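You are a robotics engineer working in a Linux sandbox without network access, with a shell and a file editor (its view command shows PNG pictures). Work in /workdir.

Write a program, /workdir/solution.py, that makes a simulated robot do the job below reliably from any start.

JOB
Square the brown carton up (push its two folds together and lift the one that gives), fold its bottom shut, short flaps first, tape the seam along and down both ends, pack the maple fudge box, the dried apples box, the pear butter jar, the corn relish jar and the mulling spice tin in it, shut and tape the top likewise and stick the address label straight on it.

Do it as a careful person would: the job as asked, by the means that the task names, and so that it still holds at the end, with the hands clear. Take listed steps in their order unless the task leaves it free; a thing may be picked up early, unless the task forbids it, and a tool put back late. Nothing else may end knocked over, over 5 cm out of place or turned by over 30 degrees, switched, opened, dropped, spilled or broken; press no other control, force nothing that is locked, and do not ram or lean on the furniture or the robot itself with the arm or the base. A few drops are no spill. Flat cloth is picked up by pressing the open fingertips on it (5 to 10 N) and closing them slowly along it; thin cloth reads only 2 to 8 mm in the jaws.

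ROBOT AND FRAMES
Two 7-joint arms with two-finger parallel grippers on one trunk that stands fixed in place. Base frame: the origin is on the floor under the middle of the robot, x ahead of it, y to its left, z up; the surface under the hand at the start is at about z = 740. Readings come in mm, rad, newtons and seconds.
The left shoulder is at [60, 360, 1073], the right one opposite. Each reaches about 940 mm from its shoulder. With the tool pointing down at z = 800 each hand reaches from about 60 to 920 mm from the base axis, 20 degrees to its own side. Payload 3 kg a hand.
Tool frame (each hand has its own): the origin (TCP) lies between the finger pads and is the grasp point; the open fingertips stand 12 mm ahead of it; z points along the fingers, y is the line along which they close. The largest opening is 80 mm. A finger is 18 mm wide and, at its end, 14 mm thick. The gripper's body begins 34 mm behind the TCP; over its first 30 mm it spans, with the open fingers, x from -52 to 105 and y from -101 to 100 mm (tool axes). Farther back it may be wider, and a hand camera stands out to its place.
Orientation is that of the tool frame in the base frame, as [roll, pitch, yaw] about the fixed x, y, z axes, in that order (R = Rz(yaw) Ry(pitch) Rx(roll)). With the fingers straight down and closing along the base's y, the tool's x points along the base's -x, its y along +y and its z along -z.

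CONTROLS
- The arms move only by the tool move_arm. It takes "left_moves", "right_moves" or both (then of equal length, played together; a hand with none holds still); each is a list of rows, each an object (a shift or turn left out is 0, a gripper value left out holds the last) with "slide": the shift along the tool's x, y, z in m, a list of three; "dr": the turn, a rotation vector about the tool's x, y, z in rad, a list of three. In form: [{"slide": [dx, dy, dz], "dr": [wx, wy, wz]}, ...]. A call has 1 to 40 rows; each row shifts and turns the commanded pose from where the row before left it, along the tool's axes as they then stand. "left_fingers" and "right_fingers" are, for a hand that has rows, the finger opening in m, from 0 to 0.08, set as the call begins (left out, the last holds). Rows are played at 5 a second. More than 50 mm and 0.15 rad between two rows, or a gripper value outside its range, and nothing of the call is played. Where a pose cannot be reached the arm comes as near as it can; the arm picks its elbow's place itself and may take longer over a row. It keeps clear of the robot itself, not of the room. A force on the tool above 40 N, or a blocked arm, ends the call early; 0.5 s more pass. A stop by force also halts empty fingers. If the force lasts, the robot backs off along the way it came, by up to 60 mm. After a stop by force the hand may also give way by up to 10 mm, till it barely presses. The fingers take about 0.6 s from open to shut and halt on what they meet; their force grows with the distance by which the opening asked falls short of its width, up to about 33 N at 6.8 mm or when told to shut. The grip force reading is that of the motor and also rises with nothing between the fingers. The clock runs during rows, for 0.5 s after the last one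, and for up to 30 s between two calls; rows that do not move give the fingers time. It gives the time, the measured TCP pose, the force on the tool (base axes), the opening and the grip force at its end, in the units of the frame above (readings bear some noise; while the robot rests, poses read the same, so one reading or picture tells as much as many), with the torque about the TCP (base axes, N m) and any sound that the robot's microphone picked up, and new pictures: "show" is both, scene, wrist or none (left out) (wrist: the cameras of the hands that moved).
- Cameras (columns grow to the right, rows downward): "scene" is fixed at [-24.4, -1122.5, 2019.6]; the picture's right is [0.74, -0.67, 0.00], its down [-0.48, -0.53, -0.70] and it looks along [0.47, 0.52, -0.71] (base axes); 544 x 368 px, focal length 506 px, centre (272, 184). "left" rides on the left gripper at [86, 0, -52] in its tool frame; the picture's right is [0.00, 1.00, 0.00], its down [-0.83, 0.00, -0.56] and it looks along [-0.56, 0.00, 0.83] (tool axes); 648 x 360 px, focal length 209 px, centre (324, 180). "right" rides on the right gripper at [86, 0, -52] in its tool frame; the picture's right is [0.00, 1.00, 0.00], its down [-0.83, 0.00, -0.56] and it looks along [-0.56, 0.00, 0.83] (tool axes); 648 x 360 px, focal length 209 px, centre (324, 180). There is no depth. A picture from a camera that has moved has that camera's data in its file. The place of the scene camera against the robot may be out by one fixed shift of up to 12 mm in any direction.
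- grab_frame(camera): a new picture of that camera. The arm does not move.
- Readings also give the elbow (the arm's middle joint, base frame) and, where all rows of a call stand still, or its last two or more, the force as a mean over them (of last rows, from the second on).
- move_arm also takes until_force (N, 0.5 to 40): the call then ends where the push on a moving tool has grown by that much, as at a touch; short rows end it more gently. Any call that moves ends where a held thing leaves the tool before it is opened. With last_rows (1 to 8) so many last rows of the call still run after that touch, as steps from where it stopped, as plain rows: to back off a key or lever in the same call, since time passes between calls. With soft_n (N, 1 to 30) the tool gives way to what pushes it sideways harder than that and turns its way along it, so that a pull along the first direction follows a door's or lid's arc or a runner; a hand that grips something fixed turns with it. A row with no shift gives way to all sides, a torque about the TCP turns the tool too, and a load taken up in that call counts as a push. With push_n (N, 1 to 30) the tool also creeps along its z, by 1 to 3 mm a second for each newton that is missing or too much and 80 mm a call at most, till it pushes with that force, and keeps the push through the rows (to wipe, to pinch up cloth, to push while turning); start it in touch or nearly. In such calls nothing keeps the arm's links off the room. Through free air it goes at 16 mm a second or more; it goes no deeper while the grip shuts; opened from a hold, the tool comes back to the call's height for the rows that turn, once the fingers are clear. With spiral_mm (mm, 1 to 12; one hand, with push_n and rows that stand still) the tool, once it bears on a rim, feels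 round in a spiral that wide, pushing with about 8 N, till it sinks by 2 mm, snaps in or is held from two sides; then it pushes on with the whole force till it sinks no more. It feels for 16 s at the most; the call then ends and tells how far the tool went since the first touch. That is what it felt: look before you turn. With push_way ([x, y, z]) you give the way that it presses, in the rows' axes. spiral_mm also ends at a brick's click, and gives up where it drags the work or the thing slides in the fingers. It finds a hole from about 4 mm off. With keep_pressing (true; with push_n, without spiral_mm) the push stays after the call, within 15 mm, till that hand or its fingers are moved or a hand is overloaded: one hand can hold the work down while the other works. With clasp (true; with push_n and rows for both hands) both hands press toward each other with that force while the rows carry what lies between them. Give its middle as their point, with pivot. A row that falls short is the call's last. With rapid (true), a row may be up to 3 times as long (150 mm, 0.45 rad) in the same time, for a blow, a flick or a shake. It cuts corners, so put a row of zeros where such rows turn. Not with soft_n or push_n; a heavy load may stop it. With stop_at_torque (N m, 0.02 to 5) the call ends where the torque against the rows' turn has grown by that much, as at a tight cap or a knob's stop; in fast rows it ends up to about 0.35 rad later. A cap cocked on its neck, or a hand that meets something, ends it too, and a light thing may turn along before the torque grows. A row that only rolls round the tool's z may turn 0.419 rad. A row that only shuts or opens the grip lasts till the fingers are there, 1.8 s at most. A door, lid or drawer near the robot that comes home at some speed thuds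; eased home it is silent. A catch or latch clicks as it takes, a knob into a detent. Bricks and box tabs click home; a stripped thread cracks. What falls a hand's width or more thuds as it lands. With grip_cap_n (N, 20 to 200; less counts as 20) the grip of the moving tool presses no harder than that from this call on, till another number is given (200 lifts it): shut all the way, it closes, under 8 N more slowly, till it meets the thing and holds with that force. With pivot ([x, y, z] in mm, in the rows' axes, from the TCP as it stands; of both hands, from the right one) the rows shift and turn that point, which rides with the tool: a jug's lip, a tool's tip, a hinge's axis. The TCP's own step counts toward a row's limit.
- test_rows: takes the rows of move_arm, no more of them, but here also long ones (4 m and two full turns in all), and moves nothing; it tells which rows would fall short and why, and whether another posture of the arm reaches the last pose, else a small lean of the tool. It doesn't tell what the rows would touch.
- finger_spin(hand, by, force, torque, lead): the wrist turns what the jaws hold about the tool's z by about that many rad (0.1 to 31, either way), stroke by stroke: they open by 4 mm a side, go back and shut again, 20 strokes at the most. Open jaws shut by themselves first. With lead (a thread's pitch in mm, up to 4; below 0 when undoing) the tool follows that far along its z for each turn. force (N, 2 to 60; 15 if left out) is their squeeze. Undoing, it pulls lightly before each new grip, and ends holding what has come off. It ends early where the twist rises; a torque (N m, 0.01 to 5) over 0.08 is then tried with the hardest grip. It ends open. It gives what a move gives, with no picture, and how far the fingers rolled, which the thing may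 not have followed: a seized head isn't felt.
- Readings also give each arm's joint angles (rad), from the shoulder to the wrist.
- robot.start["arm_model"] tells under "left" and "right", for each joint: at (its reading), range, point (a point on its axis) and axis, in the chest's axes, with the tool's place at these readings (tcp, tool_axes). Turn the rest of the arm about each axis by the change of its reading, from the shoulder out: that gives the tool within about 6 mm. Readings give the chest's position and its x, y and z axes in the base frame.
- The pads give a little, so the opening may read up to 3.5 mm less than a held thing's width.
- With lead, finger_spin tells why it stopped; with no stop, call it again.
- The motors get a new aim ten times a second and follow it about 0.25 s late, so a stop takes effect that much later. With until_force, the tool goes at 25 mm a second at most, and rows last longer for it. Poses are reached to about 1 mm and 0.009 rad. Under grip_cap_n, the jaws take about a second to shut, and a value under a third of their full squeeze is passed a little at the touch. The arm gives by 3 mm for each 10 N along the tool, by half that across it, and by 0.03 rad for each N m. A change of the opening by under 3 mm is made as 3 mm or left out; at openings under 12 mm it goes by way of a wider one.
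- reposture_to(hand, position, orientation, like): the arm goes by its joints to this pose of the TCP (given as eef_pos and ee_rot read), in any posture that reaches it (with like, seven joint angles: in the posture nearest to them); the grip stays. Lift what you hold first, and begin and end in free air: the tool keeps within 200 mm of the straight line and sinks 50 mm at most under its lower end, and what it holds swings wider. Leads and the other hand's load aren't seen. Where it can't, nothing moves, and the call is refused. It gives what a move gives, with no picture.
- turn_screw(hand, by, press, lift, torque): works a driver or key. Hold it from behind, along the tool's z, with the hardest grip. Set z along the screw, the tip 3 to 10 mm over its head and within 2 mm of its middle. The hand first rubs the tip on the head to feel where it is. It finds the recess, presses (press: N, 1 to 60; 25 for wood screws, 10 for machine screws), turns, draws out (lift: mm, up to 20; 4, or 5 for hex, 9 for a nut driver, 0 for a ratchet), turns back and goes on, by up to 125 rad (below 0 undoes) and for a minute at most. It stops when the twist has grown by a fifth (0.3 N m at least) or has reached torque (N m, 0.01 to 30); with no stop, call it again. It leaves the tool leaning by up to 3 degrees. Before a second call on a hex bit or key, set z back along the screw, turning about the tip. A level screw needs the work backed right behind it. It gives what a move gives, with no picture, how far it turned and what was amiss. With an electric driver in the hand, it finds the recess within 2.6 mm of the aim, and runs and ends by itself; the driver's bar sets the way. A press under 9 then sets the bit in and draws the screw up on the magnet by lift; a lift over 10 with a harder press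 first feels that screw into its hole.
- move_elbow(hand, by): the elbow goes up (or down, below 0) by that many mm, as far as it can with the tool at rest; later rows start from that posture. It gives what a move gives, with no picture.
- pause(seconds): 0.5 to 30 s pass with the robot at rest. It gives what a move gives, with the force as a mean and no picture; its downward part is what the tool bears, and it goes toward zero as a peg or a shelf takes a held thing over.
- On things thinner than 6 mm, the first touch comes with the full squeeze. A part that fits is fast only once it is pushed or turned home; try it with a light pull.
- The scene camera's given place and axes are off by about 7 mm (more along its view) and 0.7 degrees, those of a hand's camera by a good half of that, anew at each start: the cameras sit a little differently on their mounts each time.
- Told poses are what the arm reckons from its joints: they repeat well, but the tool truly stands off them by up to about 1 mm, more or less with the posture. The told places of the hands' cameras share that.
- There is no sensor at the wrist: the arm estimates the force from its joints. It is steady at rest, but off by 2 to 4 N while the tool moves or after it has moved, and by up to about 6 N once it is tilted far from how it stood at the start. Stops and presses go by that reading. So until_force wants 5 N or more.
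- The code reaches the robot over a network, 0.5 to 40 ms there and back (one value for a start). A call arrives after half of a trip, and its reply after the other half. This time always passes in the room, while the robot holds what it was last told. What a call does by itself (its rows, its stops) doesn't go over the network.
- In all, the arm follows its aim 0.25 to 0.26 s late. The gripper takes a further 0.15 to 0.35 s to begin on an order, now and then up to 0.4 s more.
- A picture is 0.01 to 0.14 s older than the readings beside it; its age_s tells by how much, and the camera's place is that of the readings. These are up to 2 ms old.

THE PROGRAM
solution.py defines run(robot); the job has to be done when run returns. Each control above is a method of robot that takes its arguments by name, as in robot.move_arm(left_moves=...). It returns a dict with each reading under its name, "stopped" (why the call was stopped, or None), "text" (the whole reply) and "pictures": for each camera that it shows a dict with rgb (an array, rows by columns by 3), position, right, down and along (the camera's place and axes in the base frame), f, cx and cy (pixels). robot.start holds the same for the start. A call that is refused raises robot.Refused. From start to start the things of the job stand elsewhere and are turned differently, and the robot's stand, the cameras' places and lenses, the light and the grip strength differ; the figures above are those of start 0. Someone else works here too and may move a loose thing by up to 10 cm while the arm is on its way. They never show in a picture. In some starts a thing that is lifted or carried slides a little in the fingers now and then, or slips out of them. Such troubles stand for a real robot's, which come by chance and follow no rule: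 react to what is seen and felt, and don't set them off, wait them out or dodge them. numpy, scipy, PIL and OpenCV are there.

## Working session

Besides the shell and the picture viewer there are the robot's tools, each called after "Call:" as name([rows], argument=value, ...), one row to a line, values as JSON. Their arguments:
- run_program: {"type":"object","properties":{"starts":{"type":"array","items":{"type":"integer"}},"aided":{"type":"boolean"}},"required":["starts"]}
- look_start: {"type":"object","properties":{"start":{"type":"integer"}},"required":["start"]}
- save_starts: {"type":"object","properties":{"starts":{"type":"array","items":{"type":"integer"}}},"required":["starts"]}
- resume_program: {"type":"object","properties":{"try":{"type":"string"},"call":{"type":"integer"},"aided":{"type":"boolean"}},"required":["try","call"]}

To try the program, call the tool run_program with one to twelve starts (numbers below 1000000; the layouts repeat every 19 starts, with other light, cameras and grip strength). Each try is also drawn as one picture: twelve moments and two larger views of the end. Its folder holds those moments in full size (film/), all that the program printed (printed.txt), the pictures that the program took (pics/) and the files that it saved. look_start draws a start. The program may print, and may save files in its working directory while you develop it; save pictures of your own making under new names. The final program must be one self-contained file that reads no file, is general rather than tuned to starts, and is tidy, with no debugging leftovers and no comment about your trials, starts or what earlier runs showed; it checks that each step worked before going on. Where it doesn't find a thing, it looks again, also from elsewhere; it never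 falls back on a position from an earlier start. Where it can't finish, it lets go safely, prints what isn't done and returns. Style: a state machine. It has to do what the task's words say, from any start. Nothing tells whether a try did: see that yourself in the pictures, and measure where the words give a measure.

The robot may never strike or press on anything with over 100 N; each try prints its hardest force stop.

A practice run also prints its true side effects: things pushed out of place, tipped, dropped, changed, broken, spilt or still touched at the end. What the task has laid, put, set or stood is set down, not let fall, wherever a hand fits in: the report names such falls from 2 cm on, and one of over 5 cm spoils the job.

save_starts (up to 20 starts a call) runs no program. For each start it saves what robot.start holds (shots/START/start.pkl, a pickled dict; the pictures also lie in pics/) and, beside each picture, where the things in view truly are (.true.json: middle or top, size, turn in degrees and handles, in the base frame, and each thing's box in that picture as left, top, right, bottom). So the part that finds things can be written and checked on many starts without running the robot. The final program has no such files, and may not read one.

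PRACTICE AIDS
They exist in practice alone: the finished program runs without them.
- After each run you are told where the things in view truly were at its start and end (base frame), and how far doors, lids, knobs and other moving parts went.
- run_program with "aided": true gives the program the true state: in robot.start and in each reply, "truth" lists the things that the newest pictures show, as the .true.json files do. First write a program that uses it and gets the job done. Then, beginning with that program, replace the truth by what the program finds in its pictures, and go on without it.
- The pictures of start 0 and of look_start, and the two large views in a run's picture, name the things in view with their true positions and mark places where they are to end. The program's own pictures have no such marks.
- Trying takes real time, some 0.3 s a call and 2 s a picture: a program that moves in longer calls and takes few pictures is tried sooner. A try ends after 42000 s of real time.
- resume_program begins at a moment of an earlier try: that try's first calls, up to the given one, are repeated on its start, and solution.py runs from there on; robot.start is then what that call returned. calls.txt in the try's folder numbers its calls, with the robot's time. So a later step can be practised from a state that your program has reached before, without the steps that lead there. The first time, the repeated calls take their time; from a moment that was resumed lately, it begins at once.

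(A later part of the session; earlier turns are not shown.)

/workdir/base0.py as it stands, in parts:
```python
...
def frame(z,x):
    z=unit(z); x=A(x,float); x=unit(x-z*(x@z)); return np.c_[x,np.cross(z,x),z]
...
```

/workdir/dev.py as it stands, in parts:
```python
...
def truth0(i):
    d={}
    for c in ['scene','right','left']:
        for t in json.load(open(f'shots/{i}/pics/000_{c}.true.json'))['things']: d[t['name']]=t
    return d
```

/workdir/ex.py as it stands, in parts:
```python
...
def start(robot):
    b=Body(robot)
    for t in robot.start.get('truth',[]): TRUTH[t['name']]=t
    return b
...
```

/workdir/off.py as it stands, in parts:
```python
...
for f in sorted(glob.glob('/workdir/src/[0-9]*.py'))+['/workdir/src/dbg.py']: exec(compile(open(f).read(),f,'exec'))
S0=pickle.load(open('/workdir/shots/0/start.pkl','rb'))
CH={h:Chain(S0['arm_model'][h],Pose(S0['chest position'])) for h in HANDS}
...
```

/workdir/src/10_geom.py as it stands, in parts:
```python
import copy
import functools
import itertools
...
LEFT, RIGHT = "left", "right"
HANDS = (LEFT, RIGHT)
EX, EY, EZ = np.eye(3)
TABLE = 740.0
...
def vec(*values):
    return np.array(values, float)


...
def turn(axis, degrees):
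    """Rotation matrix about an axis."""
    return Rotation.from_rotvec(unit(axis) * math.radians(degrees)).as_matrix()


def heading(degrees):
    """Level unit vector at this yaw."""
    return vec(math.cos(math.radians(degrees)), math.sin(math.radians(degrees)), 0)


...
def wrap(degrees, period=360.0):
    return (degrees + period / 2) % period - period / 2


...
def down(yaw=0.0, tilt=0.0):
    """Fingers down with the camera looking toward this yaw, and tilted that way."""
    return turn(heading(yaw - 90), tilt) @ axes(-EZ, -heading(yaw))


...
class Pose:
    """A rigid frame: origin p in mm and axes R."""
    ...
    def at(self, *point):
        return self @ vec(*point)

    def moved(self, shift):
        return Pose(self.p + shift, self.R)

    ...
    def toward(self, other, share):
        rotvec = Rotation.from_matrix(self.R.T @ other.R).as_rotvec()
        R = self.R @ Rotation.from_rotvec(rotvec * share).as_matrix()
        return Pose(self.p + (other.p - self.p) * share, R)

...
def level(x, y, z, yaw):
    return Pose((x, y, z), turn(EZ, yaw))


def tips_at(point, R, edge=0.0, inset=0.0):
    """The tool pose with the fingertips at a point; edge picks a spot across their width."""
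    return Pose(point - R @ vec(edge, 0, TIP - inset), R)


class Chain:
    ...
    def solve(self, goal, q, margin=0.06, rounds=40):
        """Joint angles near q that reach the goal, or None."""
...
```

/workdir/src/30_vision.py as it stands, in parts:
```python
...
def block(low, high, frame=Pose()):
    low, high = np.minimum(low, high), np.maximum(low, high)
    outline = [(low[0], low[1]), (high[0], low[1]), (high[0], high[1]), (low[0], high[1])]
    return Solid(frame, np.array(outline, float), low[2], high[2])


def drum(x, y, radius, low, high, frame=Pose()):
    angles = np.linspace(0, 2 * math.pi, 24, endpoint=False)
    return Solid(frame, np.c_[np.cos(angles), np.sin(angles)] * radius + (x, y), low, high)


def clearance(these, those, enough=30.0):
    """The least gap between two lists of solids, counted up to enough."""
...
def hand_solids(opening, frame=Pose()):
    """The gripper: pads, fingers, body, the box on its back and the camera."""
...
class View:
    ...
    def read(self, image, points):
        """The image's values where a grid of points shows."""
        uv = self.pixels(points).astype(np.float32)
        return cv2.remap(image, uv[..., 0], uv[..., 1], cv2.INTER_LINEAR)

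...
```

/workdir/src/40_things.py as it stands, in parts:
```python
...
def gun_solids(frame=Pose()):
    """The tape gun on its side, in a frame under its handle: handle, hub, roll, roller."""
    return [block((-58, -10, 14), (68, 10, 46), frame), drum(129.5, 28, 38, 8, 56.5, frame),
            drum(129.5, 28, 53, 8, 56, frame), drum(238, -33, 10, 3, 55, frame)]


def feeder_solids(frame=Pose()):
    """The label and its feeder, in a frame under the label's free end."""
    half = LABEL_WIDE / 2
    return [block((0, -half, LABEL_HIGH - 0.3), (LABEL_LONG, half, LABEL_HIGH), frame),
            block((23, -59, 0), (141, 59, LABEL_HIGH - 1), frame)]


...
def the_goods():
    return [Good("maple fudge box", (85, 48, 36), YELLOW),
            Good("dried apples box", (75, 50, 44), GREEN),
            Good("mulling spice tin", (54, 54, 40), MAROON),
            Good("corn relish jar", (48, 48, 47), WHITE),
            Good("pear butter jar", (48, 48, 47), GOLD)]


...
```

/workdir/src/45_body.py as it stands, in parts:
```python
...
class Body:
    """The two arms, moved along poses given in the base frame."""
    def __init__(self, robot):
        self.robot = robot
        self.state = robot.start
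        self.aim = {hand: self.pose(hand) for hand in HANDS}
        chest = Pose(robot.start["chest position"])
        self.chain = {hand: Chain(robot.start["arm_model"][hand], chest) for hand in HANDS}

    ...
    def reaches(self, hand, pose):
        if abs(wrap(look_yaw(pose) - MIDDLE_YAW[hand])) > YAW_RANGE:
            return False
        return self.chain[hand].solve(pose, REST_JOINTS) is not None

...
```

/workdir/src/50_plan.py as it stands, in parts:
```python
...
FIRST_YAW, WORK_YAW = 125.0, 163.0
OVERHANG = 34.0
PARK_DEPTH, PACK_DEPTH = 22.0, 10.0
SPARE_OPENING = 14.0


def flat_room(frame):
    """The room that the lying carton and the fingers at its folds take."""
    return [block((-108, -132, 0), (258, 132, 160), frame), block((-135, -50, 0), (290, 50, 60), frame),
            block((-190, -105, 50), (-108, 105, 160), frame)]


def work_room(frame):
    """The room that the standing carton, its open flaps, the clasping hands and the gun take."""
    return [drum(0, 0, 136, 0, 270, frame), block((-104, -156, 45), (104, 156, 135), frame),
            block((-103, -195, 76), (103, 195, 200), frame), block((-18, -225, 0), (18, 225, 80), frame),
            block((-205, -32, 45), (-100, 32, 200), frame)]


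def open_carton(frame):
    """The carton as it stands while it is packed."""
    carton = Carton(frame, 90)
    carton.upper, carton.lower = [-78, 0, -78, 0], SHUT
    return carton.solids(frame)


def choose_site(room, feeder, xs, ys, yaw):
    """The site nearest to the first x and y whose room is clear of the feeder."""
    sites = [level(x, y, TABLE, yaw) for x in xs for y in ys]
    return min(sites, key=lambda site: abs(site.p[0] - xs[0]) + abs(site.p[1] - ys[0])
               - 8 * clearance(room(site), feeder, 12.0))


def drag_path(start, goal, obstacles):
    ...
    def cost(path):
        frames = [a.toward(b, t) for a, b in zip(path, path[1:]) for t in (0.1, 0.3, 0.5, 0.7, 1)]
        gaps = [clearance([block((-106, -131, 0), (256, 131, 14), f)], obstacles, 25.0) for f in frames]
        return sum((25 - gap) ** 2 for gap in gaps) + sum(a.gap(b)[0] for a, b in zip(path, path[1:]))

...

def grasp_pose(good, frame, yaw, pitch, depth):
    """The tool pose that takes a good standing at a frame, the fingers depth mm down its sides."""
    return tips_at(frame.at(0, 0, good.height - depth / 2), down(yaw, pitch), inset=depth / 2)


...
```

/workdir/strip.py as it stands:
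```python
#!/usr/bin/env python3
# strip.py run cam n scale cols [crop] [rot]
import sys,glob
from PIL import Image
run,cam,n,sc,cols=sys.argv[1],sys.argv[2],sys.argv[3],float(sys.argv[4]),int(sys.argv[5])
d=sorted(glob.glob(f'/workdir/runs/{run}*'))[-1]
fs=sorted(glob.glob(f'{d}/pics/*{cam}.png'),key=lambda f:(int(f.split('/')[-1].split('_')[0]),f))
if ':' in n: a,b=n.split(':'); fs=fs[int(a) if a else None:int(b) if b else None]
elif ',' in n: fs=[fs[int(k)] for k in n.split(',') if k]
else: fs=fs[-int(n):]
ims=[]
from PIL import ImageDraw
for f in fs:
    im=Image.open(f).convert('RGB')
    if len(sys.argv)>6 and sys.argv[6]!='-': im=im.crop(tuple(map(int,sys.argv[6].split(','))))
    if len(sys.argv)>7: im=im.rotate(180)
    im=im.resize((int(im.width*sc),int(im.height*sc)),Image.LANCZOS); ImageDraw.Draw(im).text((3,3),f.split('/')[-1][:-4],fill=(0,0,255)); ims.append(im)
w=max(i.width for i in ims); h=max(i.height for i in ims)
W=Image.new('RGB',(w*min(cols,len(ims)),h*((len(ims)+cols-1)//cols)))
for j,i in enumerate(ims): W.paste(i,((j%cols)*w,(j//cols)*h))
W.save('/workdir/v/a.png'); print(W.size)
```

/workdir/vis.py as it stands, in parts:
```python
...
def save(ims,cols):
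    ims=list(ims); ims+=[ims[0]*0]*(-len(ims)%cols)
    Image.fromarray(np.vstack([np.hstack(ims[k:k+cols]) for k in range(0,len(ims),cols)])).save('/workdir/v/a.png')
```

```bash
cd /workdir; for i in 22 23 25; do d=$(ls -d runs/0${i}_*); echo "### $d"; awk '/^def run\(/{p=1} p' $d/solution.py | cut -c1-260; cut -c1-170 $d/printed.txt | tail -14; done; grep -n -A12 '^def stand' runs/029_start9/solution.py; grep -n '^B\b\|^B=' runs/029_start9/solution.py;  cut -c1-170 runs/024_start9/printed.txt; cut -c1-170 runs/029_start9/printed.txt
```

```text
### runs/022_start9
def run(robot):
    b=start(robot); c=level(644,-121,0,-90); y=c.yaw; ax=c.R[:,1]
    L=lambda x,z,t=-1: place((-9,0,12),tilted(y,t),c.at(x,0,z))
    R=lambda x,z,t=2: place((-9,0,12),tilted(y+180,t),c.at(x,0,z))
    b.aim={LEFT:L(-108,738),RIGHT:R(224,742)}
    for z,t in ((746,2),(750,3),(755,4),(760,6),(770,10),(780,15)):
        b.follow({LEFT:[L(-108,738,-t)],RIGHT:[R(224,z,t)]},step=2,swing=1)
        say(z,c.inv()@b.pose(LEFT).at(-9,0,12),c.inv()@b.pose(RIGHT).at(-9,0,12),b.force(LEFT),b.force(RIGHT))
        tell(b,'',LEFT)
    b.picture(RIGHT)
746 [-120.6    5.7  740.4] [238.4   0.6 745.2] [ 2.1 26.8 10.5] [ -0.4 -28.   -1.4]
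#2  [644, -105, 743] -90.0 0 fb=0 ft=0 kb=0 kt=0 kw=178 lb=0 lt=0 lw=2
750 [-120.8    7.   740.5] [237.9   0.4 749.9] [ 1.4 27.8 12.2] [ -2.7 -28.6  -1.7]
#4  [644, -105, 744] -90.0 1 fb=0 ft=0 kb=0 kt=0 kw=178 lb=0 lt=0 lw=2
755 [-120.7    6.4  740.4] [237.9   0.3 755.1] [ 1.  29.2  9.9] [ -2.2 -28.2  -2.1]
#6  [644, -105, 745] -90.0 2 fb=0 ft=0 kb=0 kt=0 kw=178 lb=0 lt=0 lw=2
760 [-120.7    6.5  740.5] [237.7   1.  761. ] [ 1.2 27.7  9.9] [ -1.4 -27.8  -0.6]
#8  [644, -105, 747] -90.0 3 fb=0 ft=0 kb=0 kt=0 kw=178 lb=0 lt=0 lw=2
770 [-120.4    6.7  740.2] [237.6   1.2 771.8] [ 1.  27.7 10.3] [ -0.4 -26.3   0. ]
#10  [644, -106, 750] -90.0 5 fb=0 ft=0 kb=0 kt=0 kw=178 lb=0 lt=0 lw=2
780 [-120.1    5.8  740.4] [237.    0.7 782.2] [-1.2 26.  11.8] [ -0.6 -24.7   0.6]
#12  [644, -107, 753] -90.0 6 fb=0 ft=0 kb=0 kt=0 kw=178 lb=0 lt=0 lw=2
### runs/023_start9
def run(robot):
    b=start(robot); c=level(644,-121,0,-90); y=c.yaw; ax=c.R[:,1]
    L=lambda x,z,t=-1: place((-9,0,12),tilted(y,t),c.at(x,0,z))
    R=lambda x,z,t=2: place((-9,0,12),tilted(y+180,t),c.at(x,0,z))
    b.aim={LEFT:L(-108,738),RIGHT:R(224,742)}
    for z,t in ((742,0),(746,0),(750,1),(755,2),(760,3),(765,4),(770,6),(780,9)):
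        b.follow({LEFT:[L(-108,738+t*.3,t)],RIGHT:[R(224,z,-t)]},step=2,swing=1)
        say(z,c.inv()@b.pose(LEFT).at(-9,0,12),c.inv()@b.pose(RIGHT).at(-9,0,12),b.force(LEFT),b.force(RIGHT))
        tell(b,'',LEFT)
    b.picture(RIGHT)
746 [-120.5    6.1  740.4] [238.6   0.  745.3] [ 2.4 27.6 10.8] [ -1.4 -27.4  -1.4]
#4  [644, -105, 742] -90.0 0 fb=0 ft=0 kb=0 kt=0 kw=176 lb=0 lt=0 lw=3 rb=0 rt=0 rw=3
750 [-120.9    6.2  740.4] [238.    0.5 750.3] [ 1.8 27.5 10.3] [ -1.3 -29.   -1.7]
#6  [644, -105, 742] -90.0 0 fb=0 ft=0 kb=0 kt=0 kw=174 lb=0 lt=0 lw=5 rb=0 rt=0 rw=5
755 [-120.8    5.8  740.6] [237.8  -0.1 755.4] [ 1.9 26.9 11. ] [ -0.8 -27.9   0. ]
#8  [644, -105, 742] -90.0 0 fb=0 ft=0 kb=0 kt=0 kw=173 lb=0 lt=0 lw=7 rb=0 rt=0 rw=7
760 [-120.4    5.8  740.9] [237.4   0.2 760.9] [ 0.3 26.1 11. ] [ -1.  -26.7   0.8]
#10  [644, -105, 742] -90.0 0 fb=0 ft=0 kb=0 kt=0 kw=170 lb=0 lt=0 lw=9 rb=0 rt=0 rw=9
765 [-120.1    6.2  741.3] [237.    0.4 765.7] [ 0.9 25.  11. ] [ -1.3 -27.    1.5]
#12  [644, -106, 742] -90.0 0 fb=0 ft=0 kb=0 kt=0 kw=169 lb=0 lt=0 lw=11 rb=0 rt=0 rw=11
770 [-120.     6.2  742. ] [236.    0.3 770.9] [ 1.2 25.7 10.1] [ -0.5 -24.7   2.5]
#14  [644, -106, 742] -90.0 0 fb=0 ft=0 kb=0 kt=0 kw=166 lb=0 lt=0 lw=13 rb=0 rt=0 rw=13
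780 [-119.7    6.2  743. ] [234.1   0.9 781.3] [ 3.4 22.9  8.7] [  0.1 -21.6   3.7]
#16  [644, -106, 743] -90.0 0 fb=0 ft=0 kb=0 kt=0 kw=162 lb=0 lt=0 lw=17 rb=0 rt=0 rw=17
### runs/025_start9
def run(robot):
    b=start(robot); c=level(645,-145,0,-88); y=c.yaw; ax=c.R[:,1]
    R=lambda x,z,t=0: place((-9,0,12),tilted(y+180,t),c.at(x,0,z))
    P=lambda d,z: Pose(c.at(35,-131+d,z),axes(ax,-c.R[:,0]))
    b.go(LEFT,b.aim[LEFT].moved(vec(0,40,20)).raised(800),Pose((540,0,900),down(90)),Pose((480,-100,850),P(0,0).R),P(-30,742),opening=30)
    b.picture(LEFT); say(np.degrees(b.joints(LEFT)))
    b.go(LEFT,P(10,742),step=10); b.grip(LEFT,0); say(b.width(LEFT),b.force(LEFT))
    def arc(a,r=140): 
        t=math.radians(a); return R(105+150*math.cos(t)+3.5*math.sin(t) if a<90 else 105+r*math.cos(t)+3.5*math.sin(t), 743+(150*math.sin(t)-10 if a<90 else r*math.sin(t)-3.5*math.cos(t)))
    b.go(RIGHT,arc(23).moved(vec(0,-30,60)),arc(23).moved(vec(0,-15,0)))
    for top in (100,120,135,150):
        b.go(RIGHT,*[arc(k) for k in np.arange(23 if top==100 else 40,top+1,5)],step=15); say(b.force(LEFT),b.force(RIGHT))
        tell(b,'top %d'%top,LEFT)
        b.go(RIGHT,*[arc(k) for k in np.arange(top,29,-5)],step=15)
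        tell(b,'   back',LEFT)
    b.picture('scene')
[1.3 2.4 1.4] [-1.  -3.2 -0.7]
#8 top 100 [] None None fb=0 kb=0 kt=0 kw=82 lb=0 lt=0 lw=97 rb=0 rt=0 rw=97
#10    back [] None None fb=0 kb=0 kt=0 kw=140 lb=0 lt=0 lw=39 rb=0 rt=0 rw=39
[1.2 2.  2.1] [ 0.1 -2.7 -0.1]
#12 top 120 [] None None fb=0 kb=0 kt=0 kw=60 lb=0 lt=0 lw=120 rb=0 rt=0 rw=120
#14    back [] None None fb=0 kb=0 kt=0 kw=121 lb=0 lt=0 lw=58 rb=0 rt=0 rw=58
[1.3 1.6 1.9] [-1.6 -2.9  2.9]
#16 top 135 [] None None fb=0 kb=0 kt=0 kw=45 lb=0 lt=0 lw=135 rb=0 rt=0 rw=135
#18    back [] None None fb=0 kb=0 kt=0 kw=104 lb=0 lt=0 lw=75 rb=0 rt=0 rw=75
  #19 t=132 R[ 650 -153  855] e[  5.6 -13.9  27. ]/1.3 F[-1.  -2.5  2.4] w60.0 stopped in row 24 (right hand): the force on the tool passed its limit at 59 N (the reading
[-0.3  1.4  1.2] [-1.  -2.5  2.4]
#20 top 150 [] None None fb=0 kb=0 kt=0 kw=45 lb=0 lt=0 lw=135 rb=0 rt=0 rw=135
  #21 t=133 R[ 652 -152  855] e[ -1.7 238.1  34.7]/1.1 F[ 0.  -0.8  3.6] w60.0 stopped in row 4 (right hand): the force on the tool passed its limit at 54 N (the readings
#22    back [] None None fb=0 kb=0 kt=0 kw=45 lb=0 lt=0 lw=135 rb=0 rt=0 rw=135
314:def stand(b):
315-    G=lambda z,t=3: Pose(B.at(19-36,74,z),turn(B.R[:,0],t)@down(yaw_of(B.R[:,0])+180-2))
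316-    b.go(LEFT,G(285),step=15,swing=5); b.go(LEFT,G(258),G(251,0),step=4)
317-    b.grip(LEFT,30); b.go(LEFT,G(330,0))
318-def shorts(b,path):
319-    b.follow({LEFT:[short_pose(B,top,1,*p) for p in path],RIGHT:[short_pose(B,top,-1,*p) for p in path]},step=8)
320-def run(robot):
321-    b=start(robot)
322-    stand(b)
323-    b.follow({LEFT:[short_pose(B,top,1,-60,130,20),short_pose(B,top,1,-40,55)],RIGHT:[short_pose(B,top,-1,-60,130,20),short_pose(B,top,-1,-40,55)]},fingers={LEFT:40,RIGHT:40})
324-    tell(b,'ready',LEFT,RIGHT,'scene'); where()
325-    for p in ((-10,55),(10,53),(22,46),(24,30),(24,15),(24,3)):
326-        shorts(b,[p]); tell(b,p,'scene'); say('    ',B.R.T@b.force(LEFT),B.R.T@b.force(RIGHT))
313:B=level(645,-110,740,125); top=186.5
30 [-113.6    2.9  745. ] [236.4   0.7 809.9] [1.4 7.1 2.3] [ -0.5 -12.    0.1]
#2  [642, -112, 753] -90.0 5 fb=0 ft=0 kb=0 kt=0 kw=164 lb=0 lt=0 lw=15 rb=0 rt=0 rw=15
45 [-111.7    2.4  747.1] [211.   -0.  841.3] [ 1.8  3.5 -0.9] [-0.9 -6.  -0.4]
#4  [641, -114, 745] -90.0 1 fb=0 ft=0 kb=0 kt=0 kw=137 lb=0 lt=0 lw=43 rb=0 rt=0 rw=43
60 [-111.7    2.5  749.2] [180.3   0.4 865.4] [ 2.6  3.8 -1.4] [-0.5 -4.5 -0.4]
#6  [642, -114, 745] -89.0 2 fb=0 ft=0 kb=0 kt=0 kw=120 lb=0 lt=0 lw=60 rb=0 rt=0 rw=59
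75 [-110.8    2.2  749.2] [143.7   0.2 879.7] [ 2.5  3.  -1.4] [-1.1 -3.   0.7]
#8  [641, -116, 746] -90.0 2 fb=0 ft=0 kb=0 kt=0 kw=103 lb=0 lt=0 lw=76 rb=0 rt=0 rw=76
#11 released [641, -116, 765] -89.0 8 fb=0 ft=0 kb=0 kt=0 kw=122 lb=0 lt=0 lw=57 rb=0 rt=0 rw=57
#13 released [645, -145, 742] -88.0 0 fb=1 ft=0 kb=0 kt=0 kw=156 lb=0 lt=0 lw=23 rb=0 rt=0 rw=23
#14 later [645, -145, 742] -88.0 0 fb=1 ft=0 kb=0 kt=0 kw=156 lb=0 lt=0 lw=23 rb=0 rt=0 rw=23
#8 ready [575, -136, 871] -57.0 90 fb=0 ft=0 kb=0 kt=1 kw=106 lb=0 lt=0 lw=73 rb=0 rt=0 rw=73
      fb[ 575 -136  927] rb[ 706 -203  923] lb[590 -24 923] kb[721 -91 927]
#10 (-10, 55) [580, -153, 872] -58.0 90 fb=0 kb=0 kt=1 kw=88 lb=3 lt=0 lw=91 rb=3 rt=0 rw=91
     [ 0.6 -1.6 -0.8] [0.8 1.6 2.4]
#12 (10, 53) [582, -155, 871] -56.0 90 fb=0 kb=0 kt=0 kw=88 lb=20 lt=0 lw=91 rb=20 rt=0 rw=91
     [ 3.5 -2.7  0.7] [-3.1  2.3  1.7]
#14 (22, 46) [582, -155, 871] -56.0 90 fb=0 kb=0 kt=0 kw=88 lb=34 lt=0 lw=91 rb=34 rt=0 rw=91
     [ 3.2 -1.2  1.7] [-1.8  1.3  3. ]
#16 (24, 30) [582, -155, 871] -56.0 90 fb=0 kb=0 kt=0 kw=88 lb=51 lt=0 lw=91 rb=51 rt=0 rw=91
     [-1.1 -1.7  7.6] [1.5 1.4 9. ]
#18 (24, 15) [582, -155, 871] -56.0 90 fb=0 kb=0 kt=0 kw=88 lb=77 lt=0 lw=91 rb=79 rt=0 rw=91
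     [-3.  -0.6  8.6] [4.5 2.1 9.5]
#20 (24, 3) [582, -155, 871] -56.0 90 fb=0 kb=0 kt=0 kw=88 lb=105 lt=0 lw=91 rb=106 rt=0 rw=91
     [-2.3 -1.8  7. ] [3.3 0.6 7.4]
      fb[ 582 -155  927] rb[ 704 -200  923] lb[585 -22 923] kb[707 -67 927]
#23 off [581, -154, 871] -55.0 90 fb=0 ft=0 kb=0 kt=0 kw=90 lb=52 lt=0 lw=89 rb=53 rt=0 rw=89
      fb[ 581 -154  927] rb[ 706 -199  923] lb[584 -23 923] kb[709 -68 927]
```

```bash
cd /workdir; for i in 44 45 46 47 48 49 50 51 52 53 54 55 56; do d=$(ls -d runs/0${i}_*); echo "### $d"; awk '/^def run\(/{p=1} p' $d/solution.py | tail -n +2| cut -c1-230; done; head -3 runs/025_start9/printed.txt | cut -c1-200; cut -c1-150 runs/052_start9/printed.txt
```

```text
### runs/044_start9
    b=start(robot); L=-22
    b.aim[LEFT]=b.aim[LEFT].moved(vec(0,0,-4)); b.go(LEFT,b.aim[LEFT].moved(vec(0,0,-0.1)))
    tell(b,'','scene',LEFT); true_B(b)
    b.go(RIGHT,b.aim[RIGHT].moved(vec(0,-80,120)))
    b.repose(RIGHT,Pose((600,-520,1000),down(0)),np.radians([-10,0,0,130,0,50,-10]))
    pick_gun(b)
    b.go(RIGHT,rol(-128,-55,L),rol(-119,-55,L),step=3); st(b,'wall')
    b.go(RIGHT,*[rol(*p) for p in ((-119,-4,L),(-116,8,-20),(-108,15,-15),(-99,14,-10),(-90,12,-10),(-10,12,-10))],step=4,swing=3); st(b,'half')
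    b.go(LEFT,b.aim[LEFT].moved(vec(0,0,30)+B.R[:,0]*20),step=8)
    b.go(LEFT,b.aim[LEFT].moved(B.R[:,0]*60-B.R[:,1]*130),opening=20)
    b.go(LEFT,hold2(40,y=-110),hold2(12)); b.go(LEFT,hold2(-6),step=4); tell(b,'hold2',LEFT,'scene')
    b.go(RIGHT,rol(40,11,0),rol(80,10,15),rol(98,10,28),step=5,swing=3); st(b,'end'); say(np.degrees(b.joints(RIGHT)))
### runs/045_start9
    global B
    b=start(robot); B=level(663,-104,740,154)
    b.aim[RIGHT]=b.aim[RIGHT].moved(vec(0,0,-1))
    b.go(RIGHT,*[rol(*p) for p in ((102,10,32),(110,7,38),(115,1,46),(117,-6,52))],step=3,swing=3); st(b,'corner')
    b.go(RIGHT,rol(116.5,-20,55),step=4); st(b,'w')
    b.go(RIGHT,rol(116.5,-62,55),step=4); st(b,'w'); b.picture(LEFT)
    for L in (45,38,32,27,22):
        b.go(RIGHT,rol(116.5,-62,L),swing=2); st(b,'tilt %d'%L)
    b.go(RIGHT,rol(150,-55,30),step=5); st(b,'off')
    b.go(RIGHT,rol(200,0,30),step=8); st(b,'off')
    b.go(LEFT,b.aim[LEFT].moved(vec(0,0,40)),step=8)
    b.go(RIGHT,rol(200,100,20),rol(0,100,0),rol(-150,100,0),step=20)
    b.go(LEFT,lookat(B.at(290,-110,290),B.at(100,0,150),(0,0,1))); tell(b,'away',LEFT,'scene')
### runs/046_start9
    global B
    b=start(robot); B=level(663,-104,740,154)
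    b.aim[RIGHT]=b.aim[RIGHT].moved(vec(0,0,-1))
    b.go(RIGHT,*[rol(*p) for p in ((106,11,28),(118,9,30),(127,2,40),(128,-8,50),(126,-16,55))],step=3,swing=3); st(b,'corner')
    b.go(RIGHT,rol(116.5,-18,55),step=3); st(b,'w'); b.picture(LEFT)
    b.go(RIGHT,rol(116.5,-62,55),step=4); st(b,'w')
    for L in (45,38,32,27,22):
        b.go(RIGHT,rol(116.5,-62,L),swing=2); st(b,'tilt %d'%L)
        if 'snap' in b.state['text']: break
    b.picture(LEFT)
    b.go(RIGHT,rol(150,-62,L),step=5); st(b,'off')
    b.go(RIGHT,rol(200,0,30),step=8); st(b,'off')
    b.go(LEFT,b.aim[LEFT].moved(vec(0,0,40)),step=8)
    b.go(RIGHT,rol(200,100,20),rol(0,100,0),rol(-150,100,0),step=20)
    b.go(LEFT,lookat(B.at(290,-110,290),B.at(100,0,150),(0,0,1))); tell(b,'away',LEFT,'scene')
### runs/047_start9
    global B
    b=start(robot); B=level(663,-104,740,154)
    b.go(LEFT,Pose((560,200,1100),down(-60)))
    gun_back(b,level(684,-625,769,21))
    flip(b)
### runs/048_start9
    global B
    b=start(robot); B=level(663,-104,740,154); F=B
    for phi,g in ((25,-6),(0,-3),(0,-6),(-10,-4)):
        clasp(b,[(130,0,phi,12)],F,step=6); sync(b,*HANDS); fs(b,'free')
        clasp(b,[(130,0,phi,g)],F,step=3); fs(b,'clasp %d %d'%(phi,g))
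        clasp(b,[(150,0,phi,g)],F,step=4); fs(b,'up'); tell(b,'','scene')
        clasp(b,[(130,0,phi,g)],F,step=4); clasp(b,[(130,0,phi,12)],F,step=4)
### runs/049_start9
    global B
    b=start(robot); B=level(663,-104,740,154); F=B
    for phi,g in ((25,-4),(15,-4),(8,-4),(-18,-4)):
        z=150 if phi>-15 else 165
        clasp(b,[(z,0,phi,12)],F,step=10); sync(b,*HANDS)
        clasp(b,[(z,0,phi,g)],F,step=4); fs(b,'clasp %d %d'%(phi,g))
        clasp(b,[(z+15,0,phi,g)],F,step=4); b.picture('scene'); say(b.seen['brown carton']['centre'])
        clasp(b,[(z,0,phi,g),(z,0,phi,12)],F,step=5)
### runs/050_start9
    global B
    b=start(robot); B=level(663,-104,740,154)
    flip2(b,B,level(648,-110,740,165))
### runs/051_start9
    global B,top
    b=start(robot); B=level(648,-110,740,165); top=114.5
    fold_out(b)
    say([(short(n),t['pivot']) for n,t in TRUTH.items() if 'top flap' in n])
### runs/052_start9
    global B,top
    b=start(robot); B=level(648,-109.5,740,165); top=114.5
    b.follow({LEFT:[Pose((600,200,1100),down(-100))],RIGHT:[Pose((560,-450,1100),down(0))]}); b.picture(LEFT); b.picture('scene')
    pack(b,'maple fudge box',-45,28,1,-3,lean=-26,off=28)
    pack(b,'pear butter jar',-62,-28,1,14)
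    pack(b,'mulling spice tin',-2,-24,1,-10)
    pack(b,'dried apples box',55,28,-1,10)
    pack(b,'corn relish jar',62,-28,-1,14)
### runs/053_start9
    global B,top
    b=start(robot); B=level(641.5,-103,740,165); top=114.75
    top_short(b); top_long(b); true_B(b,'top')
### runs/054_start9
    global B,top
    b=start(robot); B=level(642,-101.5,740,164); top=114.75
    G=pick_gun2(b); tape(b); gun_back(b,G)
    b.go(LEFT,lookat(B.at(260,-110,260),B.at(60,0,100),(0,0,1))); b.picture(LEFT)
    b.go(LEFT,Pose((560,200,1100),down(-60)))
    b.go(RIGHT,Pose((740,-200,1000),tilted(165,-10))) if 0 else b.go(RIGHT,Pose((700,-300,1050),down(80)),Pose(B.at(-110,60,200),down(135))); b.picture(RIGHT)
### runs/055_start9
    global B,top
    b=start(robot); B=level(642,-101.5,740,163); top=114.75
    L=level(881,99,815,-22)@Pose((-57,0,0))
    b.go(RIGHT,Pose((680,-300,1050),down(90)))
    b.follow({RIGHT:[lookat(L.at(10,-230,90),L.at(10,0,10),(0,0,1))],LEFT:[nip(L,-50,90,45)]},fingers={LEFT:20,RIGHT:80}); sync(b,LEFT); lab(b,'',RIGHT)
    b.go(LEFT,nip(L,-8,18,40),nip(L,13,0,40),step=5); lab(b,'in',RIGHT,LEFT)
    b.grip(LEFT,0); lab(b,'shut',RIGHT)
    for p in (30,60,95):
        b.go(LEFT,nip(L,23+p-(11+p)*0.5,(11+p)*0.866,40),step=4); lab(b,'peel %d'%p,RIGHT)
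    b.go(LEFT,nip(L,40,130,40),step=6); lab(b,'free',RIGHT,LEFT)
### runs/056_start9
    global B,top
    b=start(robot); B=level(642,-101.5,740,163); top=114.75
    T=B@level(57,-28,top,180)
    def rel(tag,*cams):
        for c in cams:
            b.picture(c); t=b.seen.get('address label'); say('#%d'%NCALL[0],tag,t and (T.inv()@vec(*t['centre']),t['yaw'],t['tilt']),T.R.T@b.force(LEFT),b.width(LEFT),T.inv()@b.pose(LEFT).at(0,0,12))
    b.go(RIGHT,Pose((680,-380,1050),down(90)))
    b.follow({RIGHT:[lookat(T.at(50,-200,70),T.at(50,0,10),(0,0,1))],LEFT:[nip(T,42,110,40)]}); sync(b,LEFT); rel('',RIGHT,LEFT)
    for s,h in ((42,80),(42,70),(38,60),(28,45),(20,28),(15,13)):
        b.go(LEFT,nip(T,s,h,40),step=4); rel('%d %d'%(s,h),RIGHT)
    b.go(LEFT,nip(T,15,16,40),step=4); b.grip(LEFT,8); rel('open',RIGHT)
    b.go(LEFT,nip(T,-10,18,40),step=4); rel('back',RIGHT)
    b.go(LEFT,nip(T,-40,60,40),step=8); rel('away',RIGHT,LEFT)
[ 92.6  71.  -30.9  89.7 -84.9  60.6  68.6]
3.2 [1.6 0.6 1.9]
[1.3 2.4 1.4] [-1.  -3.2 -0.7]
  #5 t=378 L[660 370 790] e[ 1.   0.5 11.5]/0.6 F[-2.5  0.7  6.2] w69.9 stopped in row 9 (left hand): the force on the tool passed its limit at 43 N (
  #8 t=390 L[ 684 -128  978] e[-0.9 20.2 -1.5]/1.6 F[ 1.2 -0.6  1.1] w0.0 left hand out of reach, approached as far as the arm can: row 27 (row 27: th
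  #9 t=391 L[ 682 -139  902] e[-2.2  8.9 42.1]/0.7 F[ 1.9 -0.6  0.5] w0.0 left hand out of reach, approached as far as the arm can: row 5 (row 5: the 
  #10 t=393 L[ 682 -142  873] e[-2.8  6.4 50.5]/0.5 F[ 0.8 -0.2  0.9] w0.0 left hand out of reach, approached as far as the arm can: row 6 (row 6: the
maple fudge box 0.0 0.0 [ 0.8 -0.2  0.9] 50.549999999999955
  #12 t=395 L[ 681 -142  871] e[-3.7  6.  10.8]/0.6 F[ 1.2 -0.5  0.7] w51.7 left hand out of reach, approached as far as the arm can: row 1 (row 1: th
  #13 t=396 L[ 681 -142  897] e[  -4.     6.3 -102.8]/0.5 F[0.6 0.6 1.1] w51.7 left hand out of reach, approached as far as the arm can: row 2 (row 2:
  -> None [631.0, -184.0, 797.0]
pear butter jar 44.9 44.9 [ 0.4 -0.4  1.5] 0.6000000000000227
  -> (array([-57.5, -32.5,  31. ]), 123.0, 0) [634.0, -182.0, 797.0]
mulling spice tin 53.2 53.2 [0.2 1.2 2.7] 1.2000000000000455
  -> (array([ -1.6, -24.8,  24. ]), 164.0, 0) [633.0, -181.0, 798.0]
dried apples box 48.5 48.5 [2.7 0.8 2.5] 1.0
  -> (array([53.2, 29.3, 29. ]), 163.0, 0) [632.0, -189.0, 798.0]
corn relish jar 45.1 45.1 [ 0.3 -0.6  1.3] 0.7000000000000455
  -> (array([ 62.7, -29.3,  31. ]), -94.0, 0) [624.0, -178.0, 798.0]
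```

```bash
cd /workdir; ls runs/054_start9/pics | grep png | tail -12 | tr '\n' ' '; cut -c1-140 runs/054_start9/printed.txt | head -30; rm -f v/a.png; python3 strip.py 054 right 5 0.66 3
```

```text
363_left.png 367_right.png 372_right.png 377_right.png 410_left.png 413_right.png in hand [-44.1  17.1  -0.2]
     gun in hand [-44.7  17.1  -0.7]
   rip
#14 bear [-117.  -52.] [-119.8  -52.4] 2.8 [-1.1 -1.7 -5.1] 21.9
  #15 t=603 R[ 801 -148 1053] e[ 1.  -0.9  0.8]/0.1 F[-0.4 -1.  -4.2] w21.9 heard: rip, rip
#16 bear [-99.3   9. ] [-100.5    9.2] 0.2 [ 0.9  0.4 -2.9] 21.9
   rip
#17 bear [-99.3   6. ] [-99.1   8.1] 2.1 [0.6 0.3 1.4] 21.9
  #18 t=609 R[ 710 -121 1044] e[0.2 0.  2.5]/0.6 F[-0.9  0.6  1.2] w21.9 heard: rip, rip
#18 half [-3.7  0.5  8. ] [ 1.  -0.3  1.2] [ 1.7 -0.4 14.7] 21.9
#22 hold2 [-0.5 -0.4 12.4] [-0.9  0.3  4.1]
  #23 t=627 R[ 560  -78 1055] e[-0.2  0.2  3.1]/0.4 F[1.2 0.4 3.8] w21.9 heard: rip, rip, rip, rip, rip
   rip
#25 corner [127.7  -0.2 -13.2] [ 1.9 -0.7 -4.1] [-0.2  0.9 12.8] 21.9
#26 bear [117.2 -16. ] [118.6 -14.5] 1.4 [ 2.6 -0.4 -4.1] 21.9
   rip
#27 bear [114.2 -16. ] [118.3 -16.9] 4.1 [ 4.8 -0.1 -4. ] 21.9
#28 w [117.6  -0.4 -55.3] [ 5.7  0.6 -4.8] [-0.7  0.2 12.7] 21.9
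   rip
#29 tilt 44 [117.5  -0.2 -54.9] [ 4.2  0.6 -5.9] [-1.3  0.5 11.9] 22.1
  #30 t=646 R[439 -43 969] e[-0.9  1.   2.2]/0.7 F[-5.9  1.3 -5.8] w22.1 heard: snap
#30 tilt 39 [119.5  -0.6 -54.9] [ 6.   0.4 -5.8] [-1.2  0.4 12.3] 22.1
(1281, 474)
```

View /workdir/v/a.png

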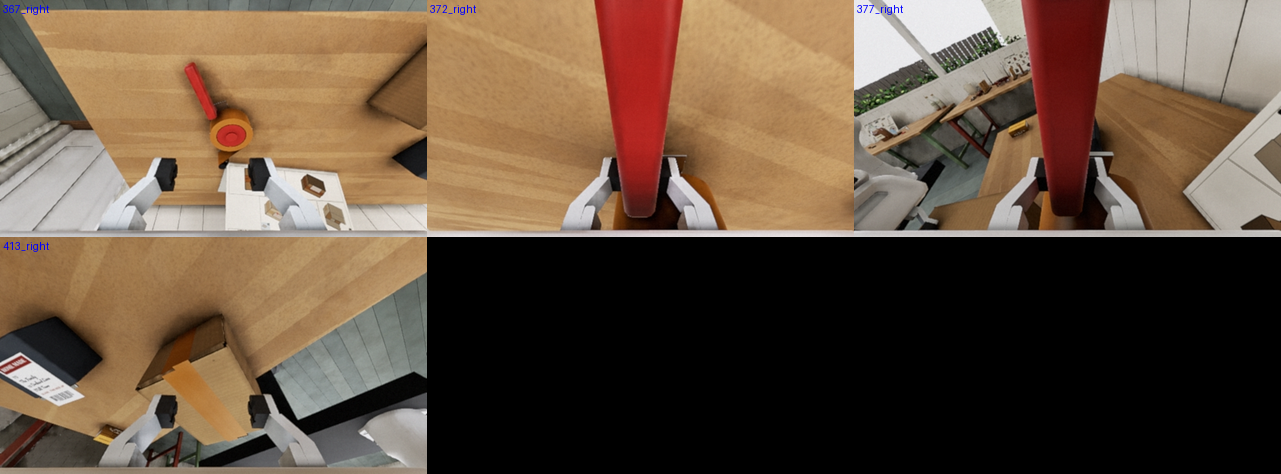

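```bash
cd /workdir; python3 - <<'E'
s=open('src/50_plan.py').read()
a=s.index('def grasp_pose'); 
new='''Grasp = collections.namedtuple("Grasp", "yaw pitch roll depth")


def grasp_pose(good, frame, grasp):
    """The tool pose that takes a good standing at a frame, the fingers some depth down its sides."""
    R = turn(heading(grasp.yaw), grasp.roll) @ down(grasp.yaw, grasp.pitch)
    return tips_at(frame.at(0, 0, good.height - grasp.depth / 2), R, inset=grasp.depth / 2)


def grasp_room(good, pose, obstacles):
    """The clearance of the open hand as it comes down to a grasp."""
    opening = good.width + SPARE_OPENING
    return min(clearance(hand_solids(opening, pose.moved(EZ * up)), obstacles, 12.0) for up in (0, 35))


def find_grasp(body, hand, good, frame, obstacles, facing, pitches, rolls, depths):
    """The plainest grasp of a good that is clear of the obstacles and in reach, or None."""
    def awkwardness(grasp):
        return abs(wrap(grasp.yaw - facing)) / 8 + abs(grasp.pitch) + 2 * abs(grasp.roll) - 2 * grasp.depth

    yaws = facing + np.arange(0, 360, 15) if good.round else (frame.yaw, frame.yaw + 180)
    options = sorted(itertools.starmap(Grasp, itertools.product(yaws, pitches, rolls, depths)), key=awkwardness)
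    best, most = None, 1.5
    for grasp in options:
        pose = grasp_pose(good, frame, grasp)
        room = grasp_room(good, pose, obstacles)
        if room > most and body.reaches(hand, pose) and body.reaches(hand, pose.moved(EZ * 90)):
            best, most = grasp, room + 1
            if room > 5:
                break
    return best


def carry_height(good, start, goal, obstacles):
    """The least lift with which a hand takes a good from one tool pose to another."""
    for lift in (25.0, 62.0):
        poses = [start.toward(goal, share).moved(EZ * lift) for share in np.linspace(0, 1, 12)]
        load = [drum(*pose.p[:2], good.length * 0.6, TABLE + lift - 4, pose.p[2]) for pose in poses]
        hands = [part for pose in poses for part in hand_solids(good.width, pose)]
        if clearance(load + hands, obstacles, 6.0) > 5:
            return lift
    return 90.0


# Where each good goes in the carton, in the order of packing: x, y and the pitch of the hand.
# The boxes fill one row; the round things come down beside them.
SLOTS = {"maple fudge box": (-56, 24, 14), "dried apples box": (59, 23, 12),
         "pear butter jar": (-62, -25, 14), "corn relish jar": (62, -25, 14),
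         "mulling spice tin": (-1, -21, -10)}


class Layout:
    """What stands where on the table, and where the work is done."""

    def __init__(self, body, edges, label, gun, flat, goods):
        self.body = body
        self.front, self.left = edges
        self.label, self.gun, self.flat = label, gun, flat
        self.goods = sorted(goods, key=lambda good: list(SLOTS).index(good.name))
        feeder = feeder_solids(label)
        self.flat_site = choose_site(flat_room, feeder, self.front + 131 - OVERHANG - np.arange(0, 25, 8),
                                     np.arange(-125, -200, -10), -90)
        nearest = self.front + 76
        self.work_site = choose_site(work_room, feeder, np.arange(max(nearest, 636), nearest - 1, -5),
                                     np.arange(-70, -160, -5), WORK_YAW)
        self.kept_free = flat_room(self.flat_site) + work_room(self.work_site)

    @property
    def area(self):
        return self.front, 950, -500, self.left

    def obstacles(self, but=None):
        """What stands on the table, the carton aside."""
        solids = feeder_solids(self.label) + gun_solids(self.gun)
        for good in self.goods:
            if good is not but and not good.packed:
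                solids += good.solids(good.frame)
        return solids

    def packing_grasp(self, good, frame, carton):
        """How the left hand takes a good standing at a frame when its turn has come, or None."""
        later = self.goods[self.goods.index(good) + 1:]
        obstacles = feeder_solids(self.label) + carton
        obstacles += [other.solids(other.frame)[0] for other in later if not other.packed]
        return find_grasp(self.body, LEFT, good, frame, obstacles, WORK_YAW + 90,
                          [SLOTS[good.name][2]], [0], [PACK_DEPTH])

    def is_ready(self, good, frame):
        """Whether a good at this frame is out of the way and can be packed from there."""
        return (clearance(good.solids(frame), self.kept_free) > 8
                and self.packing_grasp(good, frame, open_carton(self.work_site)) is not None)

    def parking_grasp(self, hand, good, frame, obstacles):
        return find_grasp(self.body, hand, good, frame, obstacles, -40 if hand == LEFT else 30,
                          (0, 10, 20, 30, 40), (0, -12, 12), (22, 15))

    def free_spots(self, good, obstacles, near, yaw):
        """Places with room round them for a good and the fingers, the nearest to a point first."""
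        spots = [level(x, y, TABLE, yaw) for x in np.arange(self.front + good.width / 2 + 20, 860, 12)
                 for y in np.arange(self.left - good.length / 2 - 12, -250, -12)]
        spots.sort(key=lambda spot: np.linalg.norm((spot.p - near) * (0.6, 1, 0)))
        for side in (26, 16):
            half = vec(good.length / 2 + 10, good.width / 2 + side, 0)
            for spot in spots:
                if clearance([block(-half, half + (0, 0, 80), spot)], obstacles, 1.0) > 0:
                    yield spot

    def parking_move(self, good, carton):
        """How to bring a good to where it is ready, or to the left hand: (hand, grasp, spot), or None."""
        obstacles = self.obstacles(but=good) + carton
        for hand in HANDS:
            grasp = self.parking_grasp(hand, good, good.frame, obstacles)
            if grasp:
                break
        else:
            return None
        if hand == LEFT:
            spots = self.free_spots(good, obstacles, self.work_site.at(40, -330, 0), WORK_YAW + 90)
            spots = (spot for spot in spots if clearance(good.solids(spot), self.kept_free) > 12)
        else:
            spots = self.free_spots(good, obstacles, vec(self.front + 120, 0, TABLE), 0)
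        for spot in itertools.islice(spots, 200):
            pose = grasp_pose(good, spot, grasp._replace(yaw=spot.yaw, roll=0))
            if grasp_room(good, pose, obstacles) > 5 and self.body.reaches(hand, pose):
                if self.is_ready(good, spot) if hand == LEFT else self.parking_grasp(LEFT, good, spot, obstacles):
                    return hand, grasp, spot
        return None
'''
s=s[:a]+new
s=s.replace("PARK_DEPTH, PACK_DEPTH = 22.0, 10.0\nSPARE_OPENING = 14.0","PACK_DEPTH = 10.0\nSPARE_OPENING = 15.0")
s=s.replace('''def flat_room(frame):''','''def flat_solids(frame):
    return [block((-106, -131, 0), (256, 131, 14), frame)]


def flat_room(frame):''').replace("clearance([block((-106, -131, 0), (256, 131, 14), f)], obstacles, 25.0)","clearance(flat_solids(frame), obstacles, 25.0)").replace("for f in frames]","for frame in frames]")
open('src/50_plan.py','w').write(s)
g=open('src/10_geom.py').read().replace("import copy\n","import collections\nimport copy\n"); open('src/10_geom.py','w').write(g)
E
cat > plan_test.py <<'E'
from dev import truth0
exec(open('vis.py').read().replace('[1-4]*','[1-5]*'))
S0=pickle.load(open('shots/0/start.pkl','rb'))
class R: start=S0
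body=Body(R)
EDGE={0:(540,350),1:(540,350),8:(540,300),9:(540,300),11:(540,300),10:(540,350),13:(590,450),17:(590,450),12:(540,450),15:(540,450),18:(540,450),5:(540,400),14:(540,400)}
ims=[]
for i in range(19):
    T=truth0(i); t0=time.time()
    fr=lambda n:level(*T[n]['centre'][:2],740,T[n]['yaw'])
    goods=the_goods()
    for g in goods: g.frame=fr(g.name)
    e=EDGE.get(i,(540,400))
    L=Layout(body,e,fr('address label')@level(0,0,0,90)@Pose((-57,0,0)),level(720,-760,740,0),fr('brown carton'),goods)
    o=[i,L.flat_site.p[:2],L.work_site.p[:2],round(clearance(work_room(L.work_site),feeder_solids(L.label))),round(clearance(flat_room(L.flat_site),feeder_solids(L.label)))]
    for k in range(12):
        todo=[g for g in goods if not L.is_ready(g,g.frame)]
        if not todo: break
        todo.sort(key=lambda g:-g.frame.p[1])
        for g in todo:
            m=L.parking_move(g,flat_solids(L.flat))
            if m: o.append('%s%s%d/%d/%d'%(g.name[:2],m[0][0].upper(),*m[1][1:])); g.frame=m[2]; break
        else: o.append('STUCK %s'%[(g.name[:2],g.frame.p[:2]) for g in todo]); break
    print(*o,round(time.time()-t0),flush=True)
    im=np.full((200,330,3),255,np.uint8); P=lambda p:np.c_[(480-p[:,1])/2.7,(1010-p[:,0])/2.7].astype(np.int32)
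    for ss,col in ((L.kept_free,(200,200,200)),(L.obstacles()+flat_solids(L.flat),(0,120,0)),([block((e[0],-900,0),(1200,e[1],1))],(0,0,0))):
        for s in ss: cv2.polylines(im,[cv2.convexHull(P(s.corners))],True,col)
    cv2.putText(im,str(i),(3,14),0,0.5,(0,0,0)); ims.append(im)
save(ims,4)
E
rm -f v/a.png; python3 - < plan_test.py
```

```text
0 [ 637. -125.] [636. -70.] 12 30 muL0/0/22 drL0/0/15 coL0/0/22 maL0/0/22 peL0/0/22 1
1 [ 637. -125.] [626. -70.] 14 27 drL0/0/22 muL0/0/22 coL30/0/22 peL0/0/22 STUCK [('ma', array([741.,   8.]))] 4
2 [ 629. -125.] [631. -95.] 12 15 drL10/-12/22 coL0/0/22 maL0/0/22 peL0/0/22 1
3 [ 637. -135.] [616. -70.] 7 16 muL0/0/22 coL0/0/22 peL0/0/22 STUCK [('ma', array([872., -95.]))] 1
4 [ 637. -125.] [636. -70.] 30 30 muL0/0/22 drL0/0/22 peL0/0/22 maL0/0/22 0
5 [ 637. -125.] [636. -70.] 30 30 muL0/0/22 maL0/0/22 coL0/0/22 peL0/0/22 0
6 [ 629. -125.] [ 616. -155.] 12 17 coL0/0/22 muL10/0/22 maR10/12/22 maL0/0/22 peL0/0/22 1
7 [ 629. -125.] [616. -70.] 9 17 peL0/0/22 maL0/0/22 muR10/0/22 muL0/0/22 coL0/0/22 STUCK [('dr', array([661., 214.]))] 7
8 [ 637. -125.] [ 636. -100.] 12 29 muL0/0/22 drL0/0/22 coL0/0/22 maL0/12/22 peL0/0/22 1
9 [ 637. -125.] [636. -70.] 20 30 drL0/0/22 coL0/0/22 maL0/0/22 0
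10 [ 637. -125.] [636. -70.] 13 30 muL0/0/22 peL0/0/22 coL0/0/22 maR10/12/22 maL0/0/22 STUCK [('dr', array([755.,  33.]))] 4
11 [ 637. -125.] [ 636. -120.] 12 17 muL0/0/22 drL0/0/22 maL0/0/22 coL0/0/22 peL20/0/22 1
12 [ 637. -125.] [631. -75.] 13 30 drL0/12/22 muL0/0/22 peL0/0/22 maL0/0/22 coR40/12/15 coL0/0/22 11
13 [ 687. -125.] [666. -75.] 9 30 muL0/0/22 maL10/12/22 peL0/0/22 1
14 [ 637. -125.] [631. -70.] 12 16 coL0/0/22 maL10/0/22 peL0/0/22 0
15 [ 637. -125.] [ 626. -130.] 12 30 coL0/0/22 peL10/0/22 STUCK [('ma', array([879., -28.]))] 2
16 [ 637. -125.] [636. -70.] 22 30 drL0/0/22 coL0/0/22 peL0/0/22 maL0/12/22 1
17 [ 687. -125.] [666. -75.] 6 30 maL20/12/15 coL0/0/22 peR30/-12/22 peL0/0/22 7
18 [ 629. -125.] [636. -70.] 16 19 peL0/0/22 coL0/0/22 maL0/0/22 0
```

```bash
cd /workdir; cat > /tmp/b.py <<'E'
exec(open('plan_test.py').read().split('ims=[]')[0])
for i,n in ((1,0),(3,0),(15,0),(10,1),(17,0)):
    T=truth0(i); fr=lambda n:level(*T[n]['centre'][:2],740,T[n]['yaw'])
    g=the_goods()[n]; g.frame=fr(g.name); F=feeder_solids(fr('address label')@level(0,0,0,90)@Pose((-57,0,0)))
    print(i,'gap',clearance(g.solids(g.frame),F,100))
    for yaw in (g.frame.yaw,g.frame.yaw+180):
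      for pitch in (0,10,20):
        out=[]
        for roll in (-20,-12,12,20):
          for d in (22,15):
            P=grasp_pose(g,g.frame,Grasp(yaw,pitch,roll,d)); r=grasp_room(g,P,F)
            if r>-2: out.append('%d/%d:%.0f%s'%(roll,d,r,''.join(h[0] for h in HANDS if body.reaches(h,P) and body.reaches(h,P.moved(EZ*90)))))
        print('  ',round(wrap(yaw)),pitch,*out)
E
python3 - < /tmp/b.py
```

```text
1 gap 38.238356155741826
   94 0 -20/22:4r -20/15:3r -12/22:-2r -12/15:-1r
   94 10 -20/22:3r -20/15:3r -12/15:1r
   94 20 -20/22:2r -20/15:4r -12/15:-1r
   -86 0 12/22:-2lr 12/15:-1lr 20/22:4lr 20/15:3lr
   -86 10 12/15:-1lr 20/22:2lr 20/15:1lr
   -86 20 20/22:-2lr 20/15:1lr
3 gap 35.039730662685244
   2 0 12/22:2 12/15:7 20/22:11 20/15:12
   2 10 12/22:-1 12/15:5 20/22:7 20/15:12
   2 20 12/15:1r 20/22:4r 20/15:9r
   -178 0 -20/22:11 -20/15:12 -12/22:2 -12/15:7
   -178 10 -20/22:7 -20/15:12 -12/22:-2 -12/15:5
   -178 20 -20/22:3 -20/15:8 -12/15:1
15 gap 18.56825316948504
   4 0 20/22:-2 20/15:-1
   4 10 20/22:-1 20/15:-0
   4 20 20/22:-2 20/15:-0
   -176 0 -20/22:-2 -20/15:-1
   -176 10 -20/15:-1
   -176 20
10 gap 30.700000000000045
   -93 0 12/15:-1lr 20/22:-1lr 20/15:1lr
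   -93 10 12/15:-1lr 20/22:-1lr 20/15:0lr
   -93 20 12/15:-2l 20/22:-1l 20/15:1l
   87 0 -20/22:-1r -20/15:1r -12/15:-1r
   87 10 -20/22:-1r -20/15:3r -12/15:-1r
   87 20 -20/22:-1r -20/15:2r -12/15:-1r
17 gap 38.700000000000045
   -73 0 12/22:-1l 12/15:2l 20/22:6lr 20/15:6lr
   -73 10 12/22:-1l 12/15:4l 20/22:7lr 20/15:6lr
   -73 20 12/15:4l 20/22:6l 20/15:7l
   107 0 -20/22:6r -20/15:6r -12/22:-1 -12/15:2
   107 10 -20/22:3r -20/15:5r -12/15:1r
   107 20 -20/22:-1r -20/15:3r
```

```bash
cd /workdir; cat > /tmp/b.py <<'E'
src=open('plan_test.py').read().split('ims=[]')[0]
exec(src)
print(np.degrees(body.chain[RIGHT].low).round(),np.degrees(body.chain[RIGHT].high).round())
g=open('src/10_geom.py').read()
for el in (0.55,0.45,0.35,0.2):
    ns={}; exec(g.replace('0.55',str(el)),ns); ch=ns['Chain'](S0['arm_model'][RIGHT],ns['Pose'](S0['chest position']))
    for pitch in (0,10,17):
      o=[]
      for z in (776,830,880):
        for x in range(950,700,-3):
            P=ns['tips_at'](vec(x,-28,z),down(22,pitch))
            if ch.solve(P,REST_JOINTS,rounds=80) is not None: o.append(x); break
      print(el,pitch,o)
E
python3 - < /tmp/b.py
```

```text
[-164.  -99. -164.    6. -164.  -33. -209.] [164.  99. 164. 174. 164. 179. 119.]
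0.55 0 [791, 794, 794]
0.55 10 [827, 833, 836]
0.55 17 [851, 857, 860]
0.45 0 [791, 794, 794]
0.45 10 [827, 833, 836]
0.45 17 [851, 857, 860]
0.35 0 [791, 794, 794]
0.35 10 [827, 833, 836]
0.35 17 [851, 857, 860]
0.2 0 [791, 794, 794]
0.2 10 [827, 833, 836]
0.2 17 [851, 857, 860]
```

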